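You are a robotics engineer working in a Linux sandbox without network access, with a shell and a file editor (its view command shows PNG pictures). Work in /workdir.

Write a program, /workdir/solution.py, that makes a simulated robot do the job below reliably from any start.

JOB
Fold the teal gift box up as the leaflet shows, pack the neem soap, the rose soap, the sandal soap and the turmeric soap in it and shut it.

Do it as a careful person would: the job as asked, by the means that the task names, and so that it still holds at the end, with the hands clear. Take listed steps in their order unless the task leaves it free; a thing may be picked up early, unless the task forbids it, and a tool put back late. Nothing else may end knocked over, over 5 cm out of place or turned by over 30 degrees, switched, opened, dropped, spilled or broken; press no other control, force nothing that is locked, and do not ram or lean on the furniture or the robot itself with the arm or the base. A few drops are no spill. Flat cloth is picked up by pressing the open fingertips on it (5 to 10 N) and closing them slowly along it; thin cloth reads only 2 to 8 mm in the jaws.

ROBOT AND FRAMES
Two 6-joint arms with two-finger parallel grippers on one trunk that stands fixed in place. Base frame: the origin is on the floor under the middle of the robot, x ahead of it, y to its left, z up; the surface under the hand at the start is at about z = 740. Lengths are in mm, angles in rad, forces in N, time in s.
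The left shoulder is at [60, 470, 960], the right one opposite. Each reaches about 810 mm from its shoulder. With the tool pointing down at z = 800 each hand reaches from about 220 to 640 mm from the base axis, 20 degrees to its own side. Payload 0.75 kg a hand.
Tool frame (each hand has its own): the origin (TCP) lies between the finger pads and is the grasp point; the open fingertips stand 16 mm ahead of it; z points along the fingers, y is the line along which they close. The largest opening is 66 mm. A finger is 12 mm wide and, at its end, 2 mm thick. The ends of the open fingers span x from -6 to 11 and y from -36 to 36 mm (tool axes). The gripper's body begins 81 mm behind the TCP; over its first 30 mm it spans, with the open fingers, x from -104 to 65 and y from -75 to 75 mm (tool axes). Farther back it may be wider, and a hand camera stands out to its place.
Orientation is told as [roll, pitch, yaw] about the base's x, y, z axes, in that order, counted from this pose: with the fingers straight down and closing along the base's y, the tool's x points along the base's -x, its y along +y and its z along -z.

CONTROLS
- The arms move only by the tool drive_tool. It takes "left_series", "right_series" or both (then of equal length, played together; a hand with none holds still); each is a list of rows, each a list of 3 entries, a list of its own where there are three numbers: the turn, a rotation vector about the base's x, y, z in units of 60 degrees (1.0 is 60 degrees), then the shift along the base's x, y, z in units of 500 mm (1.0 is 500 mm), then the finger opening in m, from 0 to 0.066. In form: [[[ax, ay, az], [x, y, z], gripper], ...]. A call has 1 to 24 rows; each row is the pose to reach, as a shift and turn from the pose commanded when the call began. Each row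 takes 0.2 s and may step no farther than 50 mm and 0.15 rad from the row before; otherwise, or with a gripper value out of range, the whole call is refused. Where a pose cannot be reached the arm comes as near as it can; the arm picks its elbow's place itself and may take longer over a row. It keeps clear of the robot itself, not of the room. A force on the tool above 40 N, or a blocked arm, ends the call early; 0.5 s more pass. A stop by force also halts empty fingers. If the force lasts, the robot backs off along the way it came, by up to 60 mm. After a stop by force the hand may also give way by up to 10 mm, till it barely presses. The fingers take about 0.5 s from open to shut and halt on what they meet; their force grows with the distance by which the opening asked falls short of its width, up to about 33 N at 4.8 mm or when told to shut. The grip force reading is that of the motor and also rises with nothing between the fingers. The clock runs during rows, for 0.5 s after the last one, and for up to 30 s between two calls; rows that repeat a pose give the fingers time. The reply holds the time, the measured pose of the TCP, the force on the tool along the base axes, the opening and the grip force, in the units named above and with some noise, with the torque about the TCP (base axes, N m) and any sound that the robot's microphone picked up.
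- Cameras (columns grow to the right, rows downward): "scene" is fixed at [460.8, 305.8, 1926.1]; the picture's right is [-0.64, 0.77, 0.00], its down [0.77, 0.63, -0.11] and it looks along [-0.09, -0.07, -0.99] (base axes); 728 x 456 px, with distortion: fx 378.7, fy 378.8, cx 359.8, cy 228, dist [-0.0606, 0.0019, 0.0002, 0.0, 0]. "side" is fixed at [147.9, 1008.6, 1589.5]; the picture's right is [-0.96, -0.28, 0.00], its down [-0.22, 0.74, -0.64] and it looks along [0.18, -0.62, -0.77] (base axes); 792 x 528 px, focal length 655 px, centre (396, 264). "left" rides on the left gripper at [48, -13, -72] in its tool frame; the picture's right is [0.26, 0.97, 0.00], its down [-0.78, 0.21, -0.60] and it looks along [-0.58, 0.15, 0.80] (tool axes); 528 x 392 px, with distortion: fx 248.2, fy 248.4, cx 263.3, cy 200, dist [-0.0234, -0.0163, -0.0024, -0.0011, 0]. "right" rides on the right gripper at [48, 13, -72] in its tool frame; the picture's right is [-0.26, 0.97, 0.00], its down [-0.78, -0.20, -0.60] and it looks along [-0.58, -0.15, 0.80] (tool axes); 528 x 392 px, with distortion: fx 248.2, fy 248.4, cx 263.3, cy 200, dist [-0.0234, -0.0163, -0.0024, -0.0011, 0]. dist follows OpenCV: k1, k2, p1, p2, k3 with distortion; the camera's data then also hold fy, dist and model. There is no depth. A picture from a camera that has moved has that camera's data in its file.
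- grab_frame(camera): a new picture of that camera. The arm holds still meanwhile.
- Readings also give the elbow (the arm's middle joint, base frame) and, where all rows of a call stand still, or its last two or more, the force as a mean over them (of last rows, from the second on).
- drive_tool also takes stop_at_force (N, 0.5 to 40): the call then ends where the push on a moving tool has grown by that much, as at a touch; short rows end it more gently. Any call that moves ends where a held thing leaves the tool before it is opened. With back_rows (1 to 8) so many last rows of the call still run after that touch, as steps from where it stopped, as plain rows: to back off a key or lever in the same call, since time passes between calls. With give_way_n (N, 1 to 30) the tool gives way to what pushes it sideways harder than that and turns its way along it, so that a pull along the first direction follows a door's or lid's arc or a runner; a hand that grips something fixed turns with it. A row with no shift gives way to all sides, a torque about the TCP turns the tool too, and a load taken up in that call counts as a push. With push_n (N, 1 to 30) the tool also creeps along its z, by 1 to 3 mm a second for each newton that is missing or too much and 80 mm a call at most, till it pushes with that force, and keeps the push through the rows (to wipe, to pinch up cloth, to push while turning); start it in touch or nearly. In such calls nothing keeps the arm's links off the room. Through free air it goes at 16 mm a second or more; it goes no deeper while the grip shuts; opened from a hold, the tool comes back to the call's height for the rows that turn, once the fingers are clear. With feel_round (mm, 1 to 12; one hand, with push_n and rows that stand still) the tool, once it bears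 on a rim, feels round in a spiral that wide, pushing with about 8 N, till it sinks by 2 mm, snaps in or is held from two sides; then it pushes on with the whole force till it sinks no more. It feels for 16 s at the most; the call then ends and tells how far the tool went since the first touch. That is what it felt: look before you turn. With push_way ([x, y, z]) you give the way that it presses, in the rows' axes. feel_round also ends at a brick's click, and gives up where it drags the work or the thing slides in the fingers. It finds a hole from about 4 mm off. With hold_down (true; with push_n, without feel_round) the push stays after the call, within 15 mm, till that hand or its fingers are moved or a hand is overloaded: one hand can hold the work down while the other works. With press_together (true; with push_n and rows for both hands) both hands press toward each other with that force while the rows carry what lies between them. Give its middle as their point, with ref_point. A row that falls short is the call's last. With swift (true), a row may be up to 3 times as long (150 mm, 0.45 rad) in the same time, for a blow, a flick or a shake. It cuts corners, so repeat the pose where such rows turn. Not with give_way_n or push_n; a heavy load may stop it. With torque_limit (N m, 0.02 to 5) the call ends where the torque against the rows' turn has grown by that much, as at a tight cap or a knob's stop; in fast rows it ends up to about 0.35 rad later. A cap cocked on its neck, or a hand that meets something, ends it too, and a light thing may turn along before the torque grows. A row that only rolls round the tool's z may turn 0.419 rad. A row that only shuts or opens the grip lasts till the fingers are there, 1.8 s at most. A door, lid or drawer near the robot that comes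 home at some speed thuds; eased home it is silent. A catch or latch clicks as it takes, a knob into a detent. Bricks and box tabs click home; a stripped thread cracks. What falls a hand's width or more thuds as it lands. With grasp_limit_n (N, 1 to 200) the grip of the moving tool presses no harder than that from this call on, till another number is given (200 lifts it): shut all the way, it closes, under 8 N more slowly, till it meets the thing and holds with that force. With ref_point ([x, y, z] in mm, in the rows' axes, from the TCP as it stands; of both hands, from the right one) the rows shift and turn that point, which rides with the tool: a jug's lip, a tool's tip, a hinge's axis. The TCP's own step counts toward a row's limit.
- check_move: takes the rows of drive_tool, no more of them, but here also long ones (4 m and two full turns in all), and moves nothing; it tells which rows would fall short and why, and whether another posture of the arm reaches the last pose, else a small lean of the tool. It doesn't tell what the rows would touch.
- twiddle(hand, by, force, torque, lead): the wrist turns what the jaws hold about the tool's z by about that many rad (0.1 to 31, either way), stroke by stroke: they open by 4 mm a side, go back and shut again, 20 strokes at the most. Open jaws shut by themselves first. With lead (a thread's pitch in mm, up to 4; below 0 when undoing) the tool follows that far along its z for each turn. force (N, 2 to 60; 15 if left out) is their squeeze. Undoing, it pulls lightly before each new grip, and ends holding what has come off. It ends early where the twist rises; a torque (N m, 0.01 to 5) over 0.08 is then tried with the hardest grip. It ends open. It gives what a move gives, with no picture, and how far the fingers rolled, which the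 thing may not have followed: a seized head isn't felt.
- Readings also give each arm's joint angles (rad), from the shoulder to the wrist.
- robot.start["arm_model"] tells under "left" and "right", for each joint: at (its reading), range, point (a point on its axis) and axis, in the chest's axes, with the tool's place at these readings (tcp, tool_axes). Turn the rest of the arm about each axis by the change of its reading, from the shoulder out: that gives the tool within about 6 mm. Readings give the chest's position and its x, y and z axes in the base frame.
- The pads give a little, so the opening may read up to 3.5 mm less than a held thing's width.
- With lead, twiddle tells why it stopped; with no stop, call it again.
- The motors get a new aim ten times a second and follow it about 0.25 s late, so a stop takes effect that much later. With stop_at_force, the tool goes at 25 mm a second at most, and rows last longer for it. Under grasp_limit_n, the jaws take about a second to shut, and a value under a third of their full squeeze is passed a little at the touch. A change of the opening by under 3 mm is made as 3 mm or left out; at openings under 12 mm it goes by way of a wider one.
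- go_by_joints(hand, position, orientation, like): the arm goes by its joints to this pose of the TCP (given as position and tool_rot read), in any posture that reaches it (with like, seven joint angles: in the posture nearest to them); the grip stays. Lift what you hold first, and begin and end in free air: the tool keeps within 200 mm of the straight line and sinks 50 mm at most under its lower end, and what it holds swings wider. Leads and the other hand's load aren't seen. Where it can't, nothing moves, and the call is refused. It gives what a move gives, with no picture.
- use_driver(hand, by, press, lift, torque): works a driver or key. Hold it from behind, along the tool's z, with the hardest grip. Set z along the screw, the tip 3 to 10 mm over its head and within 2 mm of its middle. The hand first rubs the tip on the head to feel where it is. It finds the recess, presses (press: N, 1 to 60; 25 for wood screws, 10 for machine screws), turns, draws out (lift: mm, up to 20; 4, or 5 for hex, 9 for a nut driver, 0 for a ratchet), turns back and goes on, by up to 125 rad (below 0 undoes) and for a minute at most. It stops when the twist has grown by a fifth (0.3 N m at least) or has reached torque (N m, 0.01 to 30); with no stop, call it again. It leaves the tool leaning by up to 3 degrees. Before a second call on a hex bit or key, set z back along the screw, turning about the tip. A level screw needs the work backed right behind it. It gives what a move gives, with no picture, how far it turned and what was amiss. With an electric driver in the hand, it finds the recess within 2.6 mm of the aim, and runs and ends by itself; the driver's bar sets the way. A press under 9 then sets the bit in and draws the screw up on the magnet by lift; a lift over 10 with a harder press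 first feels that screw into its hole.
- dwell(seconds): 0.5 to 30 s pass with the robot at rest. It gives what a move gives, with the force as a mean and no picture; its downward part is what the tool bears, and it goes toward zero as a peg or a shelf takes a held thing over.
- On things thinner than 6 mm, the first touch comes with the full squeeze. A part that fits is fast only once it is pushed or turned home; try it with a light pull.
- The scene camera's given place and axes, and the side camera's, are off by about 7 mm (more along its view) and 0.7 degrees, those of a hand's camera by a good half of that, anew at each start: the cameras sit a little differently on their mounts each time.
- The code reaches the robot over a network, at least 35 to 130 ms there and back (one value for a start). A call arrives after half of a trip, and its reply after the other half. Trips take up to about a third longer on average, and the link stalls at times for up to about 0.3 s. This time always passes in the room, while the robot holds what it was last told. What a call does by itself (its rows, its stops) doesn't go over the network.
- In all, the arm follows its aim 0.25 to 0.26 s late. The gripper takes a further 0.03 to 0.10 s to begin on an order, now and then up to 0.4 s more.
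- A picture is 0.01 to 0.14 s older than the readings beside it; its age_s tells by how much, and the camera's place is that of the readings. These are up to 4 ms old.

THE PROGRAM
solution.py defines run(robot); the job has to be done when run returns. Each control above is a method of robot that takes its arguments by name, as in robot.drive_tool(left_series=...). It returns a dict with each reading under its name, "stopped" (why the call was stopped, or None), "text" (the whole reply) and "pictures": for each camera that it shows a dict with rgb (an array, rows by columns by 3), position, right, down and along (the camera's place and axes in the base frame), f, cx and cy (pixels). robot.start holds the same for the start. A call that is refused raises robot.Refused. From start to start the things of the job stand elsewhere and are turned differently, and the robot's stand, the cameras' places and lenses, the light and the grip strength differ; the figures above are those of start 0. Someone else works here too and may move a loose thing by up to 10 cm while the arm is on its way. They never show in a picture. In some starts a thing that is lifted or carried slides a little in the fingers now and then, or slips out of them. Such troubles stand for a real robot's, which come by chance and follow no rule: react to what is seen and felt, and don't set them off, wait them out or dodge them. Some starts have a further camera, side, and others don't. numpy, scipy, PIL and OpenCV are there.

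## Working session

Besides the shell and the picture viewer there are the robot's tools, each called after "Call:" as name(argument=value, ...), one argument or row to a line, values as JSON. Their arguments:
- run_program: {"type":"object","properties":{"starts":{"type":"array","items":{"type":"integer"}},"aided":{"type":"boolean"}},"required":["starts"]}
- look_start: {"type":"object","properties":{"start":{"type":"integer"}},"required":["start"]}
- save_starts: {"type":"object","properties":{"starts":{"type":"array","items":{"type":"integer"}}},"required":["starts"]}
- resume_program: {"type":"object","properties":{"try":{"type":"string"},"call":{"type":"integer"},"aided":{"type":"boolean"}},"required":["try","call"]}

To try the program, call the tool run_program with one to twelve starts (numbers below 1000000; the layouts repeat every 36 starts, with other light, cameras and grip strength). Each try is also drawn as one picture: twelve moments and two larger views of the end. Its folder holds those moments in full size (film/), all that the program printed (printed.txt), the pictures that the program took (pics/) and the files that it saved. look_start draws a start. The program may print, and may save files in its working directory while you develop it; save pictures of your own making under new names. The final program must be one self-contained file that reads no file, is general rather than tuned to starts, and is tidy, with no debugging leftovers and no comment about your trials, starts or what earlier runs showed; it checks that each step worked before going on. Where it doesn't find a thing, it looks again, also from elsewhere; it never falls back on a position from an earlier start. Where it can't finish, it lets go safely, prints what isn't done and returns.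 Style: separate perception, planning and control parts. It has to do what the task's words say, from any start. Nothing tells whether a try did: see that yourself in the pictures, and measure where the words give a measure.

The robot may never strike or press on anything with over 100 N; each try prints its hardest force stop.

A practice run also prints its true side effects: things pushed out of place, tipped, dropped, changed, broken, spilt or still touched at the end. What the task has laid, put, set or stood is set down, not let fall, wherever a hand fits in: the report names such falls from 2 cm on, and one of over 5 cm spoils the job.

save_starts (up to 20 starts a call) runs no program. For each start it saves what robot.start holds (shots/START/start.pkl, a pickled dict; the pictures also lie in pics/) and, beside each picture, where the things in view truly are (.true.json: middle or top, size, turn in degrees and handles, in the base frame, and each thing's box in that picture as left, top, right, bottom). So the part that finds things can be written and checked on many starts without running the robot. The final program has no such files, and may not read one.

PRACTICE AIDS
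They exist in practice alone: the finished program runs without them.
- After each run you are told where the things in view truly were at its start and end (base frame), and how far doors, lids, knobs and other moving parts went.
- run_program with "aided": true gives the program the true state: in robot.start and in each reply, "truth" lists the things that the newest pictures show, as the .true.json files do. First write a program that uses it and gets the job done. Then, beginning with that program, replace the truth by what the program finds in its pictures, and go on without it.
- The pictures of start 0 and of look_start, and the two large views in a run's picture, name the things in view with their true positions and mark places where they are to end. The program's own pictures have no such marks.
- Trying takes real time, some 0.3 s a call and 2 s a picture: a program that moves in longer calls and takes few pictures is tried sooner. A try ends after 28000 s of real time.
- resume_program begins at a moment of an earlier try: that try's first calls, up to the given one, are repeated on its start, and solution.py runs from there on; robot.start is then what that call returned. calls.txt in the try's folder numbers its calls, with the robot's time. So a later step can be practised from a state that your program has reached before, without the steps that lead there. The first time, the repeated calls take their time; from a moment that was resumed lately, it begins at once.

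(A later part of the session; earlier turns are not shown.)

```bash
cd /workdir; sed -n 1,330p src/f_job.py
```

```text
# ======================================================================================
# The job
# ======================================================================================

EARS = {'right': ('right front ear', 'left front ear'), 'left': ('right back ear', 'left back ear')}
# Poses of the box that suit the stages of the work.
FOR_BLANK, FOR_RIGHT_SIDE, FOR_FRONT = vec(345, 40, 0), vec(355, -25, 25), vec(345, -30, 95)
FOR_RIGHT_WING, FOR_LEFT_WING, FOR_PACKING = vec(340, -10, 112), vec(345, -5, 72), vec(360, -35, 95)
ROLLED = {'front wall': 86, 'wall top': 72, 'inner wall': 105}
LOCKED = {'front wall': 90, 'wall top': 90, 'inner wall': 89}
SPRUNG = [{'front wall': 46, 'wall top': 60, 'inner wall': angle} for angle in (5, 25, 45)]
SHUT = {'back wall': 88, 'lid': 92, 'flap': 90, 'left wing': 90, 'right wing': 90}
RAISED = [{'back wall': 28, 'lid': 2, 'flap': 48}, {'back wall': 14, 'lid': 20, 'flap': 48}]
OPEN = {'back wall': 46, 'lid': 5, 'flap': 48}
HALF_DOWN = {**SHUT, 'back wall': 90, 'lid': 61, 'flap': 50}
AJAR = [{**SHUT, 'lid': 69, 'flap': 58}, {'back wall': 50, 'lid': 50, 'flap': 58, 'left wing': 55}]


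class Bench:
    """What all steps of the job share: looking, keeping the arms out of each other's way, and moving things about."""

    def __init__(self, robot):
        self.link, self.eyes = Link(robot), Eyes(robot)
        self.arms, self.box = self.link.arms, self.eyes.box
        self.watching = {}   # the arms that are out of the way, and the point that each one looks at
        self.pictures = self.planner = self.tray = None
        self.is_in_doubt = False   # whether the box's shape is in doubt, so that the next look is taken from all round

    # ---- The arms

    def take(self, side, alone=True):
        """The arm for a move; the other one gets out of its way."""
        if alone and OTHER[side] not in self.watching:
            self.park(OTHER[side])
        self.watching.pop(side, None)
        return self.arms[side]

    def park(self, *sides):
        target = self.box.middle()
        for side in sides:
            if side not in self.watching or np.linalg.norm(self.watching[side] - target) > 70:
                self.arms[side].get_to(watching_way(*PARKING[side], target), max(170, self.box.height() + 20))
                self.watching[side] = target

    def attempt(self, move, *arguments):
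        """Makes a move; where that is broken off, the hands let go and draw back."""
        try:
            move(*arguments)
            return True
        except Blocked:
            self.free_hands()
            return False

    def free_hands(self):
        """The hands let go; one that holds the box down stays till the other is out of the way."""
        for side in sorted(self.arms.keys() - self.watching.keys(), key=lambda side: self.arms[side].state.push.any()):
            arm = self.arms[side]
            if arm.state.push.any():
                with suppress(Blocked):
                    self.park(OTHER[side])
                with suppress(Blocked):
                    arm.rock_off()
            arm.draw_back(min(WIDEST, arm.width() + 14), 60)

    def placed(self, ways):
        return [way.placed(self.box.pose) for way in ways]

    def hover(self, arm, way, height):
        """Brings a hand over a way, and sees that the box is still where it was."""
        arm.travel(way.placed(self.box.pose), max(height, self.box.height() + 15))
        if not self.eyes.box_is_in_place(self.eyes.shoot('scene')):
            raise Blocked('the box has been moved')

    def grip(self, arm, way, force, gap=30):
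        self.hover(arm, way.opened(gap).backed(APPROACH), 70)
        self.is_in_doubt = True
        arm.reach(way.opened(gap).placed(self.box.pose))
        arm.pinch(force)
        if not CARD / 2 < arm.width() < 2 * CARD:
            raise Blocked('the card is not between the fingers')
        self.is_in_doubt = False

    def hold(self, option):
        arm = self.take(option.side, alone=False)
        self.hover(arm, option.ways[0], 80)
        arm.press_flat(option.ways[0].placed(self.box.pose))
        return arm

    # ---- Looking

    def look(self, *guesses):
        """Finds the box anew, with the hands that hold nothing out of the way; from other places where that fails."""
        free = [side for side, arm in self.arms.items() if not arm.state.push.any()]
        self.park(*free)
        if self.is_in_doubt:   # a panel that is seen edge-on is easily misjudged
            self.is_in_doubt, guesses = False, [*guesses, self.as_before(*self.eyes.worked)]
            self.pictures = self.pictures_from(lookout_ways(self.arms, LOOKOUTS, [self.box.middle()]))
        else:
            self.pictures = self.eyes.shoot('scene', *free)
        for pictures in self.looks(self.arms, [self.box.middle()]):
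            if self.eyes.locate(pictures, guesses or [{}]):
                return
            self.free_hands()
        raise Unfinished('the box is not to be seen')

    def looks(self, sides, targets):
        """The pictures at hand; then new ones, with these hands looking at the targets from one lookout after another."""
        yield self.pictures
        for lookout in LOOKOUTS:
            self.pictures = self.pictures_from(lookout_ways(sides, [lookout], targets))
            yield self.pictures

    def as_before(self, *names):
        return {name: self.box.angles[name] for name in names}

    def pictures_from(self, views):
        """Pictures of each hand from its ways, and then of all cameras with the arms out of the way."""
        pictures = []
        for side, ways in views.items():
            for way in filter(self.arms[side].can_reach, ways):
                self.take(side).get_to(way, way.p[2] - TABLE - TIP[2])
                self.link.wait(0.5)
                pictures += self.eyes.shoot(side)
        self.park(*self.arms)
        self.link.wait(0.5)
        return pictures + self.eyes.shoot(*CAMERAS)

    def calibrate(self, views):
        for attempt in range(3):
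            self.pictures = self.pictures_from(views)
            if self.eyes.calibrate(self.pictures[-len(CAMERAS):], search=attempt or not views) and self.eyes.calibrate(self.pictures):
                for side, arm in self.arms.items():
                    arm.flaws = self.eyes.flaws(side)
                return
        raise Unfinished('the flat blank is not to be seen')

    def look_for_tray(self):
        for pictures in self.looks(['right'], [vec(500, -300)]):
            self.tray, clearness = find_tray(self.eyes.views(pictures))
            if clearness > 0.2:
                return
        raise Unfinished('the tray is not to be seen')

    # ---- Moving the box and the tray

    def ready(self, steps, usual, angles=(), also_clear_of=()):
        """An option for each of the steps; the box is moved first where that is needed."""
        trays = [self.tray, *also_clear_of]
        for ease, room in ((0.09, 4), (0.06, 0), (0.04, 0), (0.04, 0), (0.02, -5)):
            shape = {**self.box.angles, **dict(angles)}
            chosen = [self.planner.choose(options, self.box.pose, ease) for options in steps]
            if None not in chosen and self.planner.clearance(self.box.pose, shape, trays)[0] > room:
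                return chosen
            by_side = max(self.box.angles['left side'], self.box.angles['right side']) > 55
            goal = self.planner.box_place(steps, shape, trays, usual if by_side else self.box.pose, turnable=by_side)
            if np.linalg.norm((goal - self.box.pose) * (1, 1, 3)) > 7:
                self.attempt(self.carry if by_side else self.slide, goal)
                self.look()
        raise Unfinished('the box cannot be brought within reach')

    def slide(self, goal):
        """Drags the flat blank under a pressing finger."""
        options = [Option(side, [holding_way(u, v, 0, flip, 7)], None)
                   for side in SHOULDER for flip in FLIPS for u, v in ((40, 0), (40, 50), (40, -50))]
        option = max(options, key=lambda option: min(0.15, self.planner.comfort(option, [self.box.pose, goal]).min()))
        self.take(option.side)
        arm = self.hold(option)
        arm.follow([option.ways[0].placed(goal)], step=12)
        self.box.pose = goal
        arm.lift()

    def carry(self, goal):
        """Moves the box over the table by one of its sides."""
        option, path = self.planner.carrying(self.box, goal, [self.tray])
        arm = self.take(option.side)
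        self.grip(arm, option.ways[0], 25, 46)
        arm.follow([option.ways[0].placed(pose) for pose in path], step=15, spin=0.07)
        self.box.pose = path[-1]
        arm.let_go()

    def move_tray(self, goal, sideways_first=False):
        for _ in range(4):
            if np.linalg.norm((goal - self.tray)[:2]) < 18:
                return
            self.attempt(self.slide_tray, [vec(self.tray[0], *goal[1:])] * sideways_first + [goal])
            self.look()
            self.look_for_tray()
        raise Unfinished('the tray cannot be moved')

    def slide_tray(self, stops):
        """Drags the tray under a finger that presses on its floor, between the soaps."""
        soaps = [find_soap(self.eyes.views(self.pictures), name, TRAY_FLOOR) for name in SOAP_HUES]
        offset = free_spot(self.tray, [pose for pose, clearness in soaps if clearness.max() > SOAP_SEEN])
        yaw = np.degrees(np.arctan2(*(self.tray[:2] - SHOULDER['right'][:2])[::-1]))
        ways = [tray_way(pose + offset, yaw) for a, b in zip([self.tray, *stops], stops) for pose in np.linspace(a, b, 6)]
        arm = self.take('right')
        arm.travel(ways[0], 70)
        arm.press_flat(ways[0])
        arm.follow(ways[1:], step=12)
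        arm.lift()


class Job(Bench):
    """The steps of the job."""

    def __init__(self, robot):
        super().__init__(robot)
        self.home, self.ear_turns = None, Counter()
        self.steps = [('clearing the work place', self.get_ready), ('folding the sides up', self.fold_sides),
                      ('folding the ears in', self.fold_ears), ('locking the front wall', self.fold_front),
                      ('creasing the wings and the flap', self.fold_lid_edges), ('folding the back wall up', self.fold_back),
                      ('packing the soaps', self.pack_soaps), ('shutting the lid', self.shut_lid),
                      ('putting the tray back', self.tidy_up), ('pressing the lid home', self.seat_lid)]

    def do(self, step):
        """Does a step, and takes it up again where an arm is held up between its moves."""
        for again in range(3):
            if again and self.planner:
                self.attempt(self.look, self.as_before(*self.eyes.worked))
            if self.attempt(step):
                return
        raise Unfinished('an arm is blocked')

    # ---- Getting ready

    def get_ready(self):
        self.calibrate({})
        self.calibrate({'right': [watching_way(x, y, height, self.box.middle())
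                                  for x, y, height in ((400, -220, 200), (480, -110, 150), (290, -60, 150))]})
        self.planner = Planner(Room(self.eyes.views(self.pictures)))
        self.look_for_tray()
        self.home = self.tray.copy() if self.home is None else self.home
        flat, usual = self.box.angles, vec(*FOR_BLANK[:2], self.box.pose[2])
        sides_up = {**flat, 'left side': 90, 'right side': 90}
        boxes = [(usual, flat), (FOR_RIGHT_SIDE, flat)] + [(pose, sides_up) for pose in np.linspace(FOR_RIGHT_SIDE, FOR_FRONT, 6)]
        self.move_tray(self.planner.tray_place(self.tray, boxes, 35, 690), sideways_first=True)
        goal = self.planner.box_place([lever_options('left side', 'left')], flat, [self.tray], usual, turnable=False)
        for _ in range(3):
            if np.linalg.norm((goal - self.box.pose)[:2]) > 30:
                self.attempt(self.slide, vec(*goal[:2], self.box.pose[2]))
                self.look()
        self.calibrate({side: calibrating_ways(side) for side in self.arms})

    # ---- Panels that lie flat

    def angle(self, name):
        return self.box.angles[name] + (self.box.angles['wall top'] if name == 'inner wall' else 0)

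    def fold(self, name, side, usual, least, beyond):
        """Creases a panel beyond upright, till it stands at the least angle by itself."""
        crease = 'wall top' if name == 'inner wall' else name
        for stroke in range(14):
            if self.angle(name) >= least:
                return
            lever = self.ready([lever_options(name, side)], usual, {name: 90})[0].choice
            arm, angle = self.take(side), self.angle(name)
            if angle < (18, 11)[stroke % 2]:   # where the edge is barely off the table, both strokes get their turn
                self.attempt(self.prise, arm, lever, angle, (-2.4, -2.9, -2.0)[stroke % 3], lever.pull + stroke // 2 % 4)
            else:
                least -= 4 * (angle > 0.85 * least)   # a further stroke would gain little
                self.attempt(self.bend, arm, lever, angle, beyond)
            ears = [ear for ear in CREASES if PANELS[ear].parent == name]
            self.look(self.as_before(crease, *ears))
        raise Unfinished(f'the {name} does not stay up')

    def land(self, arm, way):
        self.hover(arm, way, 65)
        arm.press_flat(way.placed(self.box.pose))

    def leave(self, arm, lever, behind, tilt):
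        """Frees the panel while the heel still holds the card; rocks the heel off it, for it may have dug in; and rises."""
        arm.state = arm.state._replace(gap=arm.width())
        arm.follow(self.placed([lever.way(behind, tilt, WIDEST, press=9)]), jaw=8)
        arm.follow(self.placed([lever.way(behind, share * tilt, WIDEST, height)
                                for share, height in ((1, 0), (0.75, 0), (0.5, 0), (0.5, 3), (0.5, 25), (0.3, 60))]), step=20)

    def prise(self, arm, lever, angle, tilt, pull):
        """Pinches a flat panel lightly between heel and edge, the toe on the table, and tips it up."""
        behind, tilt = lever.close, tilt * (angle < 4)
        span = lever.depth + behind
        self.land(arm, lever.way(behind, 0, span + 4))
        arm.follow(self.placed([lever.way(behind, tilt, span + 4)] * 2 + [lever.way(behind, tilt, span).opened(span - 10)] * 4),
                   grasp_limit_n=lever.squeeze)
        if arm.width() < span - 8.5:   # the toe has slipped over the edge
            return self.leave(arm, lever, behind, 0)
        arm.follow(self.placed(lever.prising(behind, tilt, arm.width(), pull)))
        self.link.wait(4)
        self.leave(arm, lever, behind, 47)

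    def bend(self, arm, lever, angle, goal):
        behind = min(0.78 * lever.depth, WIDEST - 5 - lever.depth * cos(angle))
        self.land(arm, lever.way(behind, 0, WIDEST - 1))
        for ways, force in zip(lever.bending(behind, angle, goal), (7, 12, 16)):
            arm.follow(self.placed(ways), jaw=4, grasp_limit_n=force)
            if arm.width() > arm.state.gap + 4:   # the panel's edge has jammed on the toe
                break
        self.link.wait(9 if goal > 120 else 6)   # card takes its set slowly
        self.leave(arm, lever, behind, lever.TILT)

    def fold_sides(self):
        self.fold('left side', 'left', self.box.pose, 85, 153)
        self.fold('right side', 'right', FOR_RIGHT_SIDE, 85, 153)

    def fold_lid_edges(self):
        self.fold('right wing', 'left', FOR_RIGHT_WING, 90, 160)
        self.fold('left wing', 'left', FOR_LEFT_WING, 40, 88)
        self.fold('flap', 'left', FOR_LEFT_WING, 40, 88)

    # ---- The ears

    def ear_is_in(self, name, tries):
        """An ear whose turn was broken off springs back too far, and would jam the wall beside it."""
        turns = self.ear_turns[name]
        return self.box.angles[name] > (74 if turns < 2 else 62) and (turns > 0 or tries > 7)

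    def fold_ears(self):
        holds = {'right': holding_options('left', 185, 20, 9), 'left': holding_options('right', -145, -25, 9)}
        for tries in range(12):
            if not all(self.ear_is_in(name, tries) for name in self.ear_turns):
                self.is_in_doubt = True
                self.look()
            todo = {side: [name for name in names if not self.ear_is_in(name, tries)] for side, names in EARS.items()}
            steps = {side: [holds[side]] + [ear_options(name, self.box.angles, side) for name in names]
                     for side, names in todo.items() if names}
            if not steps:
                return
            side = next(iter(steps))
            hold, *options = self.ready(sum(steps.values(), []), FOR_FRONT)
```

```bash
cd /workdir; sed -n 330,620p src/f_job.py; cat src/g_run.py
```

```text
            hold, *options = self.ready(sum(steps.values(), []), FOR_FRONT)
            if not self.attempt(self.turn_ears, hold, dict(zip(todo[side], options))):
                self.look(self.as_before(*todo[side]))
        raise Unfinished('the ears do not stay in')

    def turn_ears(self, hold, options):
        self.take(hold.side)
        holder = self.hold(hold)
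        for name, option in options.items():
            arm, start = self.take(option.side, alone=False), self.box.angles[name]
            there, back = (ear_ways(name, self.box.angles, option.choice, np.linspace(a, b, int(abs(b - a) / 8) + 2), upright)
                           for a, b, upright in ((start, 152, False), (152, 92, True)))
            self.grip(arm, there[0], 14, 46)
            self.eyes.limits[name] = UPRIGHT
            arm.follow(self.placed(there[1:]), spin=0.145)
            self.link.wait(3)
            self.ear_turns[name] += 1
            arm.follow(self.placed(back[1:]), spin=0.145)
            arm.let_go()
            self.look({name: 86, **self.as_before(PANELS[name].parent)})
        holder.lift()

    # ---- The front wall

    def front_is_locked(self):
        return self.box.angles['front wall'] > 77 and self.angle('inner wall') > 145

    def fold_front(self):
        self.fold('inner wall', 'right', FOR_FRONT, 52, 115)
        for again in range(6):
            is_lying = self.box.angles['front wall'] < 16
            hold, rolling, seating, *raising = self.ready(front_steps(self.box.angles)[:3 + is_lying], FOR_FRONT)
            if again or self.box.angles['front wall'] < 72:
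                self.attempt(self.roll_front, hold, rolling.choice, raising)
                self.look(ROLLED, *SPRUNG, self.as_before(*LOCKED))
            for tries in range(3):
                if self.box.angles['front wall'] < 72:
                    break
                is_home = self.attempt(self.lock_front, rolling.choice, seating.ways[0]) or tries == 2
                self.look(LOCKED, *SPRUNG)
                if is_home and self.front_is_locked() and self.link.clicks >= (1 if again else 2):
                    return self.eyes.settle(LOCKED)
        raise Unfinished('the inner wall does not lock')

    def roll_front(self, hold, roller, raising):
        """Stands the front wall up and rolls the inner wall over it, till its tabs stand on the base."""
        self.take(hold.side)
        holder = self.hold(hold)
        for option in raising * 3:
            if self.box.angles['front wall'] < 16:
                self.raise_wall(self.take('right', alone=False), option.choice)
        arm, wall = self.take('right', alone=False), self.box.angles['front wall']
        self.hover(arm, roller.behind_wall(wall), 100)
        arm.reach(roller.behind_wall(wall).placed(self.box.pose))
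        arm.follow(self.placed(roller.standing(wall)), step=10)
        arm.follow(self.placed(roller.tucking()), jaw=3, step=4, spin=0.06, grasp_limit_n=200)
        arm.follow(self.placed([roller.astride(24, 3, -10)._replace(push=-6 * UP)]), step=3)
        arm.relax()
        for pull in (4, 14):   # where the tabs scrape hard on the base, the arm helps the inner finger
            if arm.width() > 15:
                arm.follow([arm.aim().shifted(turn(UP, self.box.pose[2]) @ X * -pull).opened(0)] * 3)
        arm.follow([arm.measured().opened(0)])
        arm.slide_down(10)
        arm.let_go(max(30, arm.width() + 14), 80)
        self.park('right')
        holder.rock_off()
        holder.lift()

    def raise_wall(self, arm, flip):
        up, back = wall_raising_ways(self.box.angles, flip)
        self.grip(arm, up[0], 20)
        arm.follow(self.placed(up[1:]))
        self.link.wait(2)
        arm.follow(self.placed(back))
        arm.let_go(32)
        self.look({'front wall': 21}, {'front wall': 10})

    def lock_front(self, roller, seating):
        """Squeezes both walls together, slides the fingers down them till the tabs click in, and presses them home."""
        arm, astride = self.take('right'), roller.way(-10, 12, 0, 26)
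        self.hover(arm, astride, 75)
        arm.reach(astride.placed(self.box.pose))
        arm.pinch(200)
        arm.slide_down(15)
        arm.let_go(26, 70)
        arm.travel(seating.placed(self.box.pose), 70)
        arm.press(seating.placed(self.box.pose))
        arm.lift(40)

    # ---- The back wall

    def lid_angle(self):
        """The lid's angle to the table: 180 when it is shut."""
        return self.box.angles['back wall'] + self.box.angles['lid']

    def fold_back(self):
        for _ in range(6):
            is_lying = self.box.angles['back wall'] < 17
            chosen = self.ready(back_steps(self.box.angles)[:2 + is_lying] + soap_steps() + lid_steps(), FOR_PACKING)
            if is_lying:
                self.attempt(self.raise_lid, chosen[0], chosen[2].choice)
                self.look(*RAISED, self.as_before(*OPEN))
            else:
                was_upright = self.attempt(self.stand_lid_up, chosen[0])
                self.look(OPEN, self.as_before(*OPEN))
                if was_upright and self.box.angles['back wall'] > 30 and self.lid_angle() > 42:   # it springs half way back
                    return
        raise Unfinished('the back wall does not stay up')

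    def raise_lid(self, hold, flip):
        self.take(hold.side)
        holder, arm = self.hold(hold), self.take('left', alone=False)
        up, back = lid_raising_ways(self.box.angles, flip)
        self.grip(arm, up[0], 20)
        arm.follow(self.placed(up[1:]), step=20)
        self.link.wait(3)
        arm.follow(self.placed(back), step=20)
        arm.let_go(40)
        holder.lift()

    def get_behind_lid(self):
        """Brings the left hand behind the raised lid, and gives its ways from there on."""
        left = self.take('left', alone=False)
        parts = list(map(self.placed, lid_lowering_ways(self.box.angles['back wall'], self.box.angles['lid'])))
        left.travel(parts[0][0], max(190, self.box.height() + 15))
        left.reach(parts[0][0])
        return left, parts

    def stand_lid_up(self, hold):
        self.take(hold.side)
        holder = self.hold(hold)
        left, (behind, standing, *_) = self.get_behind_lid()
        left.follow(standing, step=12)
        self.link.wait(5)
        left.follow((behind + standing)[::-1], step=20)
        holder.lift()

    # ---- The soaps

    def pack_soaps(self):
        self.look_for_tray()
        goal = self.planner.tray_place(self.tray, [(self.box.pose, self.box.angles)], 25, 490)
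        self.ready(soap_steps(), FOR_PACKING, also_clear_of=[goal])
        self.move_tray(goal)
        for _ in range(3):
            for name, options, spot in zip(SOAP_HUES, soap_steps(), SOAP_PLACES):
                self.pack(name, options, spot)
            if all(is_packed(self.look_for_soap(name), self.box.pose) for name in SOAP_HUES):
                return
        raise Unfinished('the soaps do not stay in the box')

    def pack(self, name, options, spot):
        """Takes a soap to its place from wherever it lies; in the end, anywhere in the box will do."""
        for tries in range(6):
            soap = self.look_for_soap(name)
            if is_packed(soap, self.box.pose) and (tries > 2 or is_in_its_place(soap, self.box.pose, spot)):
                return
            self.attempt(self.carry_soap, name, soap, self.ready([options], FOR_PACKING)[0].ways[0], spot[2])
            self.look()
        raise Unfinished(f'the {name} is not in the box')

    def look_for_soap(self, name):
        for pictures in self.looks(['right'], [self.tray, self.box.pose]):
            pose, clearness = find_soap(self.eyes.views(pictures), name, TRAY_FLOOR)
            if clearness.max() > SOAP_SEEN:
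                return pose
        raise Unfinished(f'the {name} is not to be seen')

    def carry_soap(self, name, soap, down, off):
        arm, along = self.take('right'), off * np.sign(down.R[1, 0])
        gap = 47 if is_packed(soap, self.box.pose) else 56
        arm.travel(picking_way(soap, along, gap), 110)
        closer, clearness = find_soap(self.eyes.views(self.eyes.shoot('scene', 'right')), name, TRAY_FLOOR)
        if clearness.max() < SOAP_SEEN or np.linalg.norm((closer - soap)[:2]) > 15:
            raise Blocked('the soap has been moved')
        arm.reach(picking_way(closer, along, gap).shifted(UP * 35), tries=1)
        arm.reach(picking_way(closer, along, gap))
        arm.pinch(14)
        down = down.placed(self.box.pose).opened(0)
        for move in (lambda: arm.travel(down, 74), lambda: arm.reach(down.shifted(UP * 25)), lambda: arm.follow([down], step=10)):
            if arm.width() < 15:
                raise Blocked('the soap is not in the fingers')
            move()
        arm.follow([down.opened(45)] * 2 + [down.opened(45).backed(60)])

    # ---- The lid

    def wings_are_in(self):
        return self.lid_angle() > 140 and min(self.box.angles['left wing'], self.box.angles['right wing']) > 68

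    def lid_is_down(self):
        return self.lid_angle() > 168 and self.wings_are_in() and self.box.angles['flap'] > 60

    def shut_lid(self):
        for _ in range(9):
            is_down = self.lid_is_down()
            if is_down:
                self.attempt(self.press_lid)
            elif self.wings_are_in():
                self.attempt(self.tuck_flap)
            else:
                self.ready(lid_steps(), FOR_PACKING)
                self.attempt(self.close_lid)
            self.look(SHUT, *AJAR, self.as_before(*SHUT))
            if is_down and self.lid_is_down():
                return
        raise Unfinished('the lid does not stay shut')

    def bear_on(self, way, height, side='right'):
        arm = self.take(side)
        self.hover(arm, way, height)
        arm.press(way.placed(self.box.pose))
        return arm

    def close_lid(self):
        right = self.bear_on(front_holding_way(), 80)
        left, (taken, *parts) = self.get_behind_lid()
        for part in parts:
            left.follow(part, step=12)
            taken += part
            if left.lag() > 11:
                left.follow(taken[::-1])
                raise Blocked('a wing has caught on a side')
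        left.follow(self.placed(wing_leaving_ways()), step=12)
        right.follow(self.placed(front_leaving_ways()))
        self.park('right')
        if not (self.eyes.locate(self.eyes.shoot(*CAMERAS), [HALF_DOWN]) and self.wings_are_in()):
            raise Blocked('the wings have not gone in')
        self.tuck_flap()

    def tuck_flap(self):
        """The right hand takes the springy lid over; the left one backs the box while the flap goes in."""
        right, left = self.take('right', alone=False), self.take('left', alone=False)
        tucking, pressing = flap_tucking_ways(self.lid_angle() - 90, self.box.angles['flap'])
        before, above, on_flap = self.placed(flap_reaching_ways(tucking[0]))
        right.travel(before, self.box.height() + 20)
        right.reach(above)
        right.follow([on_flap])
        self.box.pose[:2] = place(self.box.pose, -6 * X)[:2]   # the backing fingers push the box a little
        over, beyond, near, behind = self.placed(backing_ways())
        left.travel(over, 110)
        left.follow([beyond])
        left.reach(near)
        left.follow([behind], step=4)
        right.follow(self.placed(tucking), step=8)
        if right.measured().p[2] > right.aim().p[2] + 10:
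            raise Blocked('the flap has caught on the front wall')
        right.follow(self.placed(pressing), step=8)
        self.link.wait(5)
        right.lift(100)
        left.follow([left.aim().backed(100)])

    def press_lid(self):
        options = [Option(side, [lid_pressing_way(flip)], None) for side in SHOULDER for flip in FLIPS]
        option = self.planner.easiest(options, self.box.pose)
        arm = self.bear_on(option.ways[0], 100, option.side)
        self.link.wait(3)
        arm.lift()

    # ---- Tidying up

    def tidy_up(self):
        self.look_for_tray()
        for _ in range(3):
            poses = np.c_[place(self.box.pose, np.arange(0, 260, 10)[:, None] * X)[:, :2], np.full(26, self.box.pose[2])]
            clear = self.planner.clearance(poses, self.box.angles, np.linspace(self.tray, self.home, 5))
            if clear[0] > 8:
                break
            self.attempt(self.push_box, poses[np.argmax(np.minimum(clear, 20))])
            self.look()
        self.move_tray(self.home)

    def push_box(self, goal):
        options = [Option('right', [box_pushing_way(flip)], None) for flip in FLIPS]
        way = self.planner.easiest(options, [self.box.pose, goal]).ways[0]
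        arm = self.take('right')
        self.hover(arm, way.shifted(X * -15), 70)
        arm.reach(way.shifted(X * -15).placed(self.box.pose))
        arm.follow([way.placed(goal)], step=10)
        self.box.pose = goal
        arm.follow([arm.aim().backed(APPROACH)])

    def seat_lid(self):
        """Pushing the box can work the flap up a little, so the lid is pressed once more."""
        for _ in range(3):
            is_pressed = self.wings_are_in() and self.attempt(self.press_lid)
            self.look(SHUT, *AJAR, self.as_before(*SHUT))
            if is_pressed and self.lid_is_down():
                break
        if not self.lid_is_down():
            raise Unfinished('the lid is not down')


def run(robot):
    job = Job(robot)
    todo = [name for name, _ in job.steps]
    for name, step in job.steps:
        try:
            job.do(step)
            todo.remove(name)
        except (Unfinished, robot.Refused) as why:
            print(f'Given up on {name}: {why}.')
            job.free_hands()
            if step != job.shut_lid:   # an open lid does not keep the tray from being put back
                break
    print('Not done: ' + ', '.join(todo) + '.' if todo else 'The box is folded, packed and shut.')
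```

```bash
cd /workdir; sed -n 1,260p src/d_plan.py
```

```text
# ======================================================================================
# Planning: the hands' ways in the frame of the box, and where box and tray should lie
# ======================================================================================

class Lever:
    """Folds a panel that lies on the table with one hand: one finger (the heel) presses the card
    behind the crease, and the hand tips over it while the other (the toe) pushes the panel."""
    PRESS, TILT = 16.0, 45.0

    def __init__(self, name, along, flip):
        panel = PANELS[name]
        self.outward, self.flip = panel.outward, flip
        self.axis = np.cross(panel.outward, UP)
        setback = 6.5 if name == 'inner wall' else 0.0   # it bends at the far side of the wall's top
        self.hinge = panel.hinge * (1, 1, 0) + self.axis * along - panel.outward * setback
        self.depth = depth(name) + setback
        self.close, self.squeeze, self.pull = (9.0, 7, 1.5) if setback else (12.0, 9, 4.0)

    def way(self, behind, tilt, gap, height=None, press=PRESS):
        """The heel so far behind the crease: pressing, or at a height over the card."""
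        R = turn(self.axis, tilt) @ axes(-UP, self.flip * self.outward)
        heel = self.hinge - self.outward * (behind + TIP_THICKNESS) + UP * (CARD + (-0.5 if height is None else height))
        return tips_at(heel, R, gap, -self.flip * (gap / 2 + TIP_THICKNESS), -UP * press * (height is None))

    def keys(self):
        return [self.way(self.close, tilt, gap) for tilt, gap in ((0, WIDEST), (25, 60), (47, 50))] + [self.way(38, self.TILT, 10)]

    def gap(self, behind, tilt, angle):
        """The opening at which the toe has the panel at an angle."""
        e, ahead = behind + TIP_THICKNESS, angle - tilt
        on_edge = (e * cos(tilt) + self.depth * cos(ahead) + CARD / 2 * sin(ahead) - TIP_THICKNESS
                   - 0.098 * (self.depth * sin(ahead) - e * sin(tilt)))
        if ahead <= 70:
            return on_edge
        return max(on_edge, (e * sin(angle) + CARD / 2 * (1 - cos(angle))) / sin(ahead) - TIP_THICKNESS)

    def carried_to(self, behind, tilt, start, share=1.0):
        """The panel's angle where its edge stays on one spot of the toe."""
        height = self.depth * sin(start) + share * (behind + TIP_THICKNESS) * sin(tilt)
        return tilt + np.degrees(np.arcsin(min(height / self.depth, sin(75))))

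    def prising(self, behind, first_tilt, width, pull):
        """Lifts the edge of a flat panel, which is squeezed between the fingers at this width.
        The arm pulls towards the heel, so that the squeeze goes to the toe rather than into the table."""
        actual = width - self.depth + 1
        ways = [self.way(behind, tilt, width + self.gap(actual, tilt, self.carried_to(actual, tilt, 0)) - self.gap(actual, 0, 0))
                for tilt in np.r_[first_tilt + vec(0.7, 1.7, 3), np.linspace(5, 47, 15)]]
        return [way._replace(gap=width - 7, push=way.push - pull * self.outward) for way in ways]

    def bending(self, behind, start, goal):
        """Takes a panel whose edge is off the table as far towards the goal as one stroke can.
        The hand tips; then, where the toe has got behind the panel, the jaws shut, in two parts."""
        goal = min(goal, 88 + self.TILT + np.degrees(np.arcsin(behind * cos(self.TILT) / self.depth)))
        parts = [[(tilt, min(self.carried_to(behind, tilt, start - 2, 0.85), goal))
                  for tilt in np.linspace(0, self.TILT, 10)]]
        reached = parts[0][-1][1]
        if self.TILT + 40 < reached < goal:
            shutting = [(self.TILT, angle) for angle in np.linspace(reached, goal, 9)[1:]]
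            parts += [shutting[:2], shutting[2:]]
        return [[self.way(behind, tilt, self.gap(behind, tilt, angle), press=press) for tilt, angle in part]
                for part, press in zip(parts, (self.PRESS, 13, 10))]


def grip_on(name, angles, u, v, approach, flip, gap=0.0):
    """The way that pinches a panel at (u, v), the fingers pointing along approach, as in the flat blank."""
    R, t = panel_frames(angles)[name]
    return tips_at(R @ vec(u, v, CARD / 2) + t, R @ axes(approach, flip * UP), gap)


APPROACH = 40.0


def with_approach(ways):
    return [ways[0].backed(APPROACH), *ways]


def sign(name):
    return 1 if name.startswith('left') else -1


def stood_up(angle):
    """The angle that a leaning side takes between fingers that are kept as upright as its lean allows."""
    return min(88, angle + 12)


def ear_ways(name, angles, flip, stops, upright=False):
    """Turns an ear, and on the way stands its side upright."""
    s, panel = sign(name), PANELS[name]
    u = panel.hinge[0] + panel.outward[0] * 37
    sides = np.linspace(88 if upright else stood_up(angles[panel.parent]), 88, len(stops))
    return [grip_on(name, {**angles, name: stop, panel.parent: side}, u, s * 126, -s * Y, flip) for stop, side in zip(stops, sides)]


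def holding_way(u, v, lean, flip, force):
    """Shut fingers press the card down, the hand leaning so far towards the lid."""
    return tips_at(vec(u, v, CARD - 0.5), axes(vec(-sin(lean), 0, -cos(lean)), flip * X), 0, push=-force * UP, lowest=True)


def wall_raising_ways(angles, flip):
    """Lifts the front wall by the inner wall, which stands on it, and eases it half way back."""
    start, top = angles['front wall'], 52.0

    def way(wall, hand):
        bent = {**angles, 'front wall': wall, 'inner wall': angles['inner wall'] + hand - (wall - start)}
        return grip_on('inner wall', bent, -144.7, 0, X, flip)

    hand = min(0.6 * (top - start), 115 - start - angles['wall top'] - angles['inner wall'])
    return ([way(start + (top - start) * t, hand * t) for t in np.linspace(0, 1, 9)],
            [way(wall, hand) for wall in np.linspace(top, 0.58 * top, 5)[1:]])


class Roller:
    """Open jaws astride the front wall: the outer finger stands it up, the inner one tucks the inner wall in."""
    TILT = 38.0

    def __init__(self, flip):
        self.flip = flip

    def way(self, inward, height, tilt, gap):
        """The outer fingertip so far inward of the front wall's crease, and so high."""
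        R = axes(vec(sin(tilt), 0, -cos(tilt)), -self.flip * X)
        return tips_at(PANELS['front wall'].hinge + vec(inward, 0, height), R, gap, self.flip * gap / 2)

    def behind_wall(self, wall):
        return self.way(-49 * cos(wall) - max(7, 52 * cos(wall + 55)) - 10, max(4, 40 * sin(wall) - 10), 12, WIDEST)

    def standing(self, wall):
        arc = [self.way(-40 * cos(a) - 1.4, 40 * sin(a) - 1.4 * cos(a), 25, WIDEST) for a in np.linspace(wall + 8, 90, 8)]
        return ([self.way(6 - 56 * cos(wall), max(4, 40 * sin(wall) - 10), 12, WIDEST)] + arc
                + [self.way(1, 40, 25, WIDEST), self.way(1, 40, self.TILT, WIDEST)])

    def astride(self, inward, height, tilt):
        """The inner fingertip at a place, and the outer finger on the upright front wall."""
        gap = (inward + 1) / cos(tilt) if tilt > 0 else (inward + 1) * cos(tilt) - (48.7 - height) * sin(tilt)
        return self.way(inward - gap * cos(tilt), height - gap * sin(tilt), tilt, gap)

    def tucking(self):
        """The inner fingertip goes round the inner wall's crease."""
        ways = []
        for angle in (-35, -15, 0, 15, 30, 45, 58, 68):
            inward, height = 7.5 + 39 * cos(angle), 48.5 - 39 * sin(angle)
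            ways.append(self.astride(inward, height, max(-10, np.degrees(np.arctan2(height - 40, inward)))))
        return ways

    def keys(self):
        return [self.behind_wall(18), self.way(1, 40, self.TILT, WIDEST), self.way(1, 14, 0, 8)]


def seating_way(flip):
    """The fingertips on top of the front wall."""
    return tips_at(vec(-60, 0, 52.5), axes(-UP, flip * Y), 20, push=-22 * UP)


# Where the soaps go (u, v), and how far off their middle they are held so that the fingers miss the ears.
SOAP_PLACES = [(-16, 41, 0), (-16, -41, 0), (34, 41, -15), (34, -41, 15)]
SOAP_GRIP_DEPTH = 12.0


def soap_way(point, yaw, flip, gap):
    """Fingers down across a soap whose underside's middle is at the point, its length along yaw."""
    return tips_at(point + UP * (SOAP[2] - SOAP_GRIP_DEPTH), axes(-UP, flip * turn(UP, yaw) @ Y), gap)


def picking_way(soap, along, gap):
    """The right hand's grip on a soap, so far off its middle along the tool's x."""
    ways = [soap_way(vec(*soap[:2], TABLE + TRAY_FLOOR), soap[2], flip, gap) for flip in FLIPS]
    way = min(ways, key=lambda way: abs(inverse('right', way.p, way.R)[5]))
    return way.shifted(way.R[:, 0] * along)


def is_packed(soap, box_pose):
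    """Whether a soap lies in the box and leaves room for the wings and the flap."""
    return outside(place(soap, rectangle(*SOAP[:2])), np.r_[place(box_pose, 6 * X)[:2], box_pose[2]], vec(118, 186)).max() < 0


def is_in_its_place(soap, box_pose, spot):
    """Whether a soap leaves room for the others."""
    middle = place(box_pose, vec(*spot[:2], 0))
    return outside(place(soap, rectangle(*SOAP[:2])), np.r_[middle[:2], box_pose[2]], vec(64, 96)).max() < 0


def lid_raising_ways(angles, flip):
    """Lifts lid and back wall by the flap, keeping them taut so that only the back wall's crease gives, and eases them back."""
    flap = angles['flap']
    start, top, rest = vec(angles['back wall'], angles['lid'], flap), vec(68, 6, flap - 16), vec(36, 1, flap - 4)
    ways = [grip_on('flap', {**angles, 'back wall': wall, 'lid': lid, 'flap': flap}, 254, 0, -X, flip)
            for wall, lid, flap in np.r_[np.linspace(start, top, 11), np.linspace(top, rest, 5)[1:]]]
    stretch = np.interp(range(15), (0, 3, 10, 14), (0, 4, 4, 0))
    ways = [way.shifted(unit(way.p - PANELS['back wall'].hinge) * by) for way, by in zip(ways, stretch)]
    return ways[:11], ways[11:]


def base_holding_way():
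    """Shut fingers hold the empty box down by its base, leaning away from the lid."""
    return tips_at(vec(8, 0, CARD - 0.5), axes(vec(sin(25), 0, -cos(25)), -Y), 0, push=-12 * UP, lowest=True)


def front_holding_way():
    """Shut fingers press on top of the front wall, leaning away from the lid."""
    return tips_at(vec(-63, 0, 51), axes(unit(X - UP), -Y), 0, push=-10 * UP, lowest=True)


def outer_face(name, wall, lid, angle, u, v):
    """A point on the outside of the lid, a wing or the flap, and the normal there."""
    R, t = panel_frames({**dict.fromkeys(CREASES, 0.0), name: angle, 'back wall': wall, 'lid': lid})[name]
    return R @ vec(u, v, 0) + t, -R[:, 2]


def corner_lead(R, normal):
    """How far a fingertip's corner stands out towards a face, in the normal's direction."""
    return normal * TIP_WIDTH / 2 * abs(R[:, 0] @ normal)


def lid_pushing_way(wall, lid, wing=0.0, inward=40.0):
    """One finger pushes the lid (its side on the edge, later its tip on the face), the other tucks the left wing in."""
    inner, normal = outer_face('lid', wall, lid, 0, 196, 60)
    outer, wing_normal = outer_face('left wing', wall, lid, wing, 196, 125)
    across, back = unit(outer - inner), vec(-sin(15), 0, -cos(15))
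    R = axes(back - across * (back @ across), -across)
    inner, outer = inner + corner_lead(R, normal), outer + corner_lead(R, wing_normal)
    under_edge = X * 41.5 * sin(max(0, 96 - wall - lid))
    return tips_at((inner + outer) / 2 + under_edge - Y * inward, R, (outer - inner) @ across)


FLAP_PUSH = -60.0   # where along the flap it is pushed


def flap_pushing_way(lid, flap, far, force):
    """The jaws astride the flap's crease: one finger on the lid, the other so far out on the flap."""
    crease = PANELS['flap'].hinge[0]
    on_lid = outer_face('lid', 90, lid, 0, crease - max(far, 22), FLAP_PUSH)[0]
    on_flap = outer_face('flap', 90, lid, flap, crease + far, FLAP_PUSH)[0]
    on_lid[2] = max(on_lid[2], on_flap[2] + 0.09 * (on_lid - on_flap)[0])   # leaning the other way would overstretch the arm
    across = unit(on_lid - on_flap)
    return tips_at((on_lid + on_flap) / 2, axes(np.cross(Y, across), across), np.linalg.norm(on_lid - on_flap), push=force * X)


def lid_lowering_ways(wall, lid):
    """In parts: comes behind the lid, brings it just beyond upright, pushes the left wing in while that is
    still above the side, and takes the wings down. The lid's own crease gives a little as the back wall rises."""
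    beyond = max(110 - lid / 8, wall + lid + 2)
    bent = lid + min(20, 0.35 * (beyond - wall - lid))
    keys = [(wall, lid, 0, np.interp(wall + lid, (66, 96), (55, 0))), (beyond - bent, bent, 0, 0), (beyond - bent, bent, 106, 0),
            (90, np.clip(lid + 12, 41, 61), 106, 0), (90, 61, 106, 0)]
    ways = [lid_pushing_way(*stop) for stop in through(keys, 7)]
    return [[ways[0].shifted(X * 38)], ways[:8], ways[8:15], ways[15:22], ways[22:]]


def wing_leaving_ways():
    return [lid_pushing_way(90, 61, wing, 0) for wing in np.linspace(90, 0, 7)]


def backing_ways():
    """From the lid to behind the back wall, where open fingers keep it upright and the box from sliding."""
    R = axes(vec(-sin(48), 0, -cos(48)), -Y)
    behind = tips_at(PANELS['back wall'].hinge + vec(CARD / 2, FLAP_PUSH, 35) + corner_lead(R, X), R, 50)
    return [lid_pushing_way(90, 61, 0, 0).shifted(vec(80, 0, 20)), behind.shifted(vec(45, 0, 40)), behind.shifted(X * 16), behind]
```

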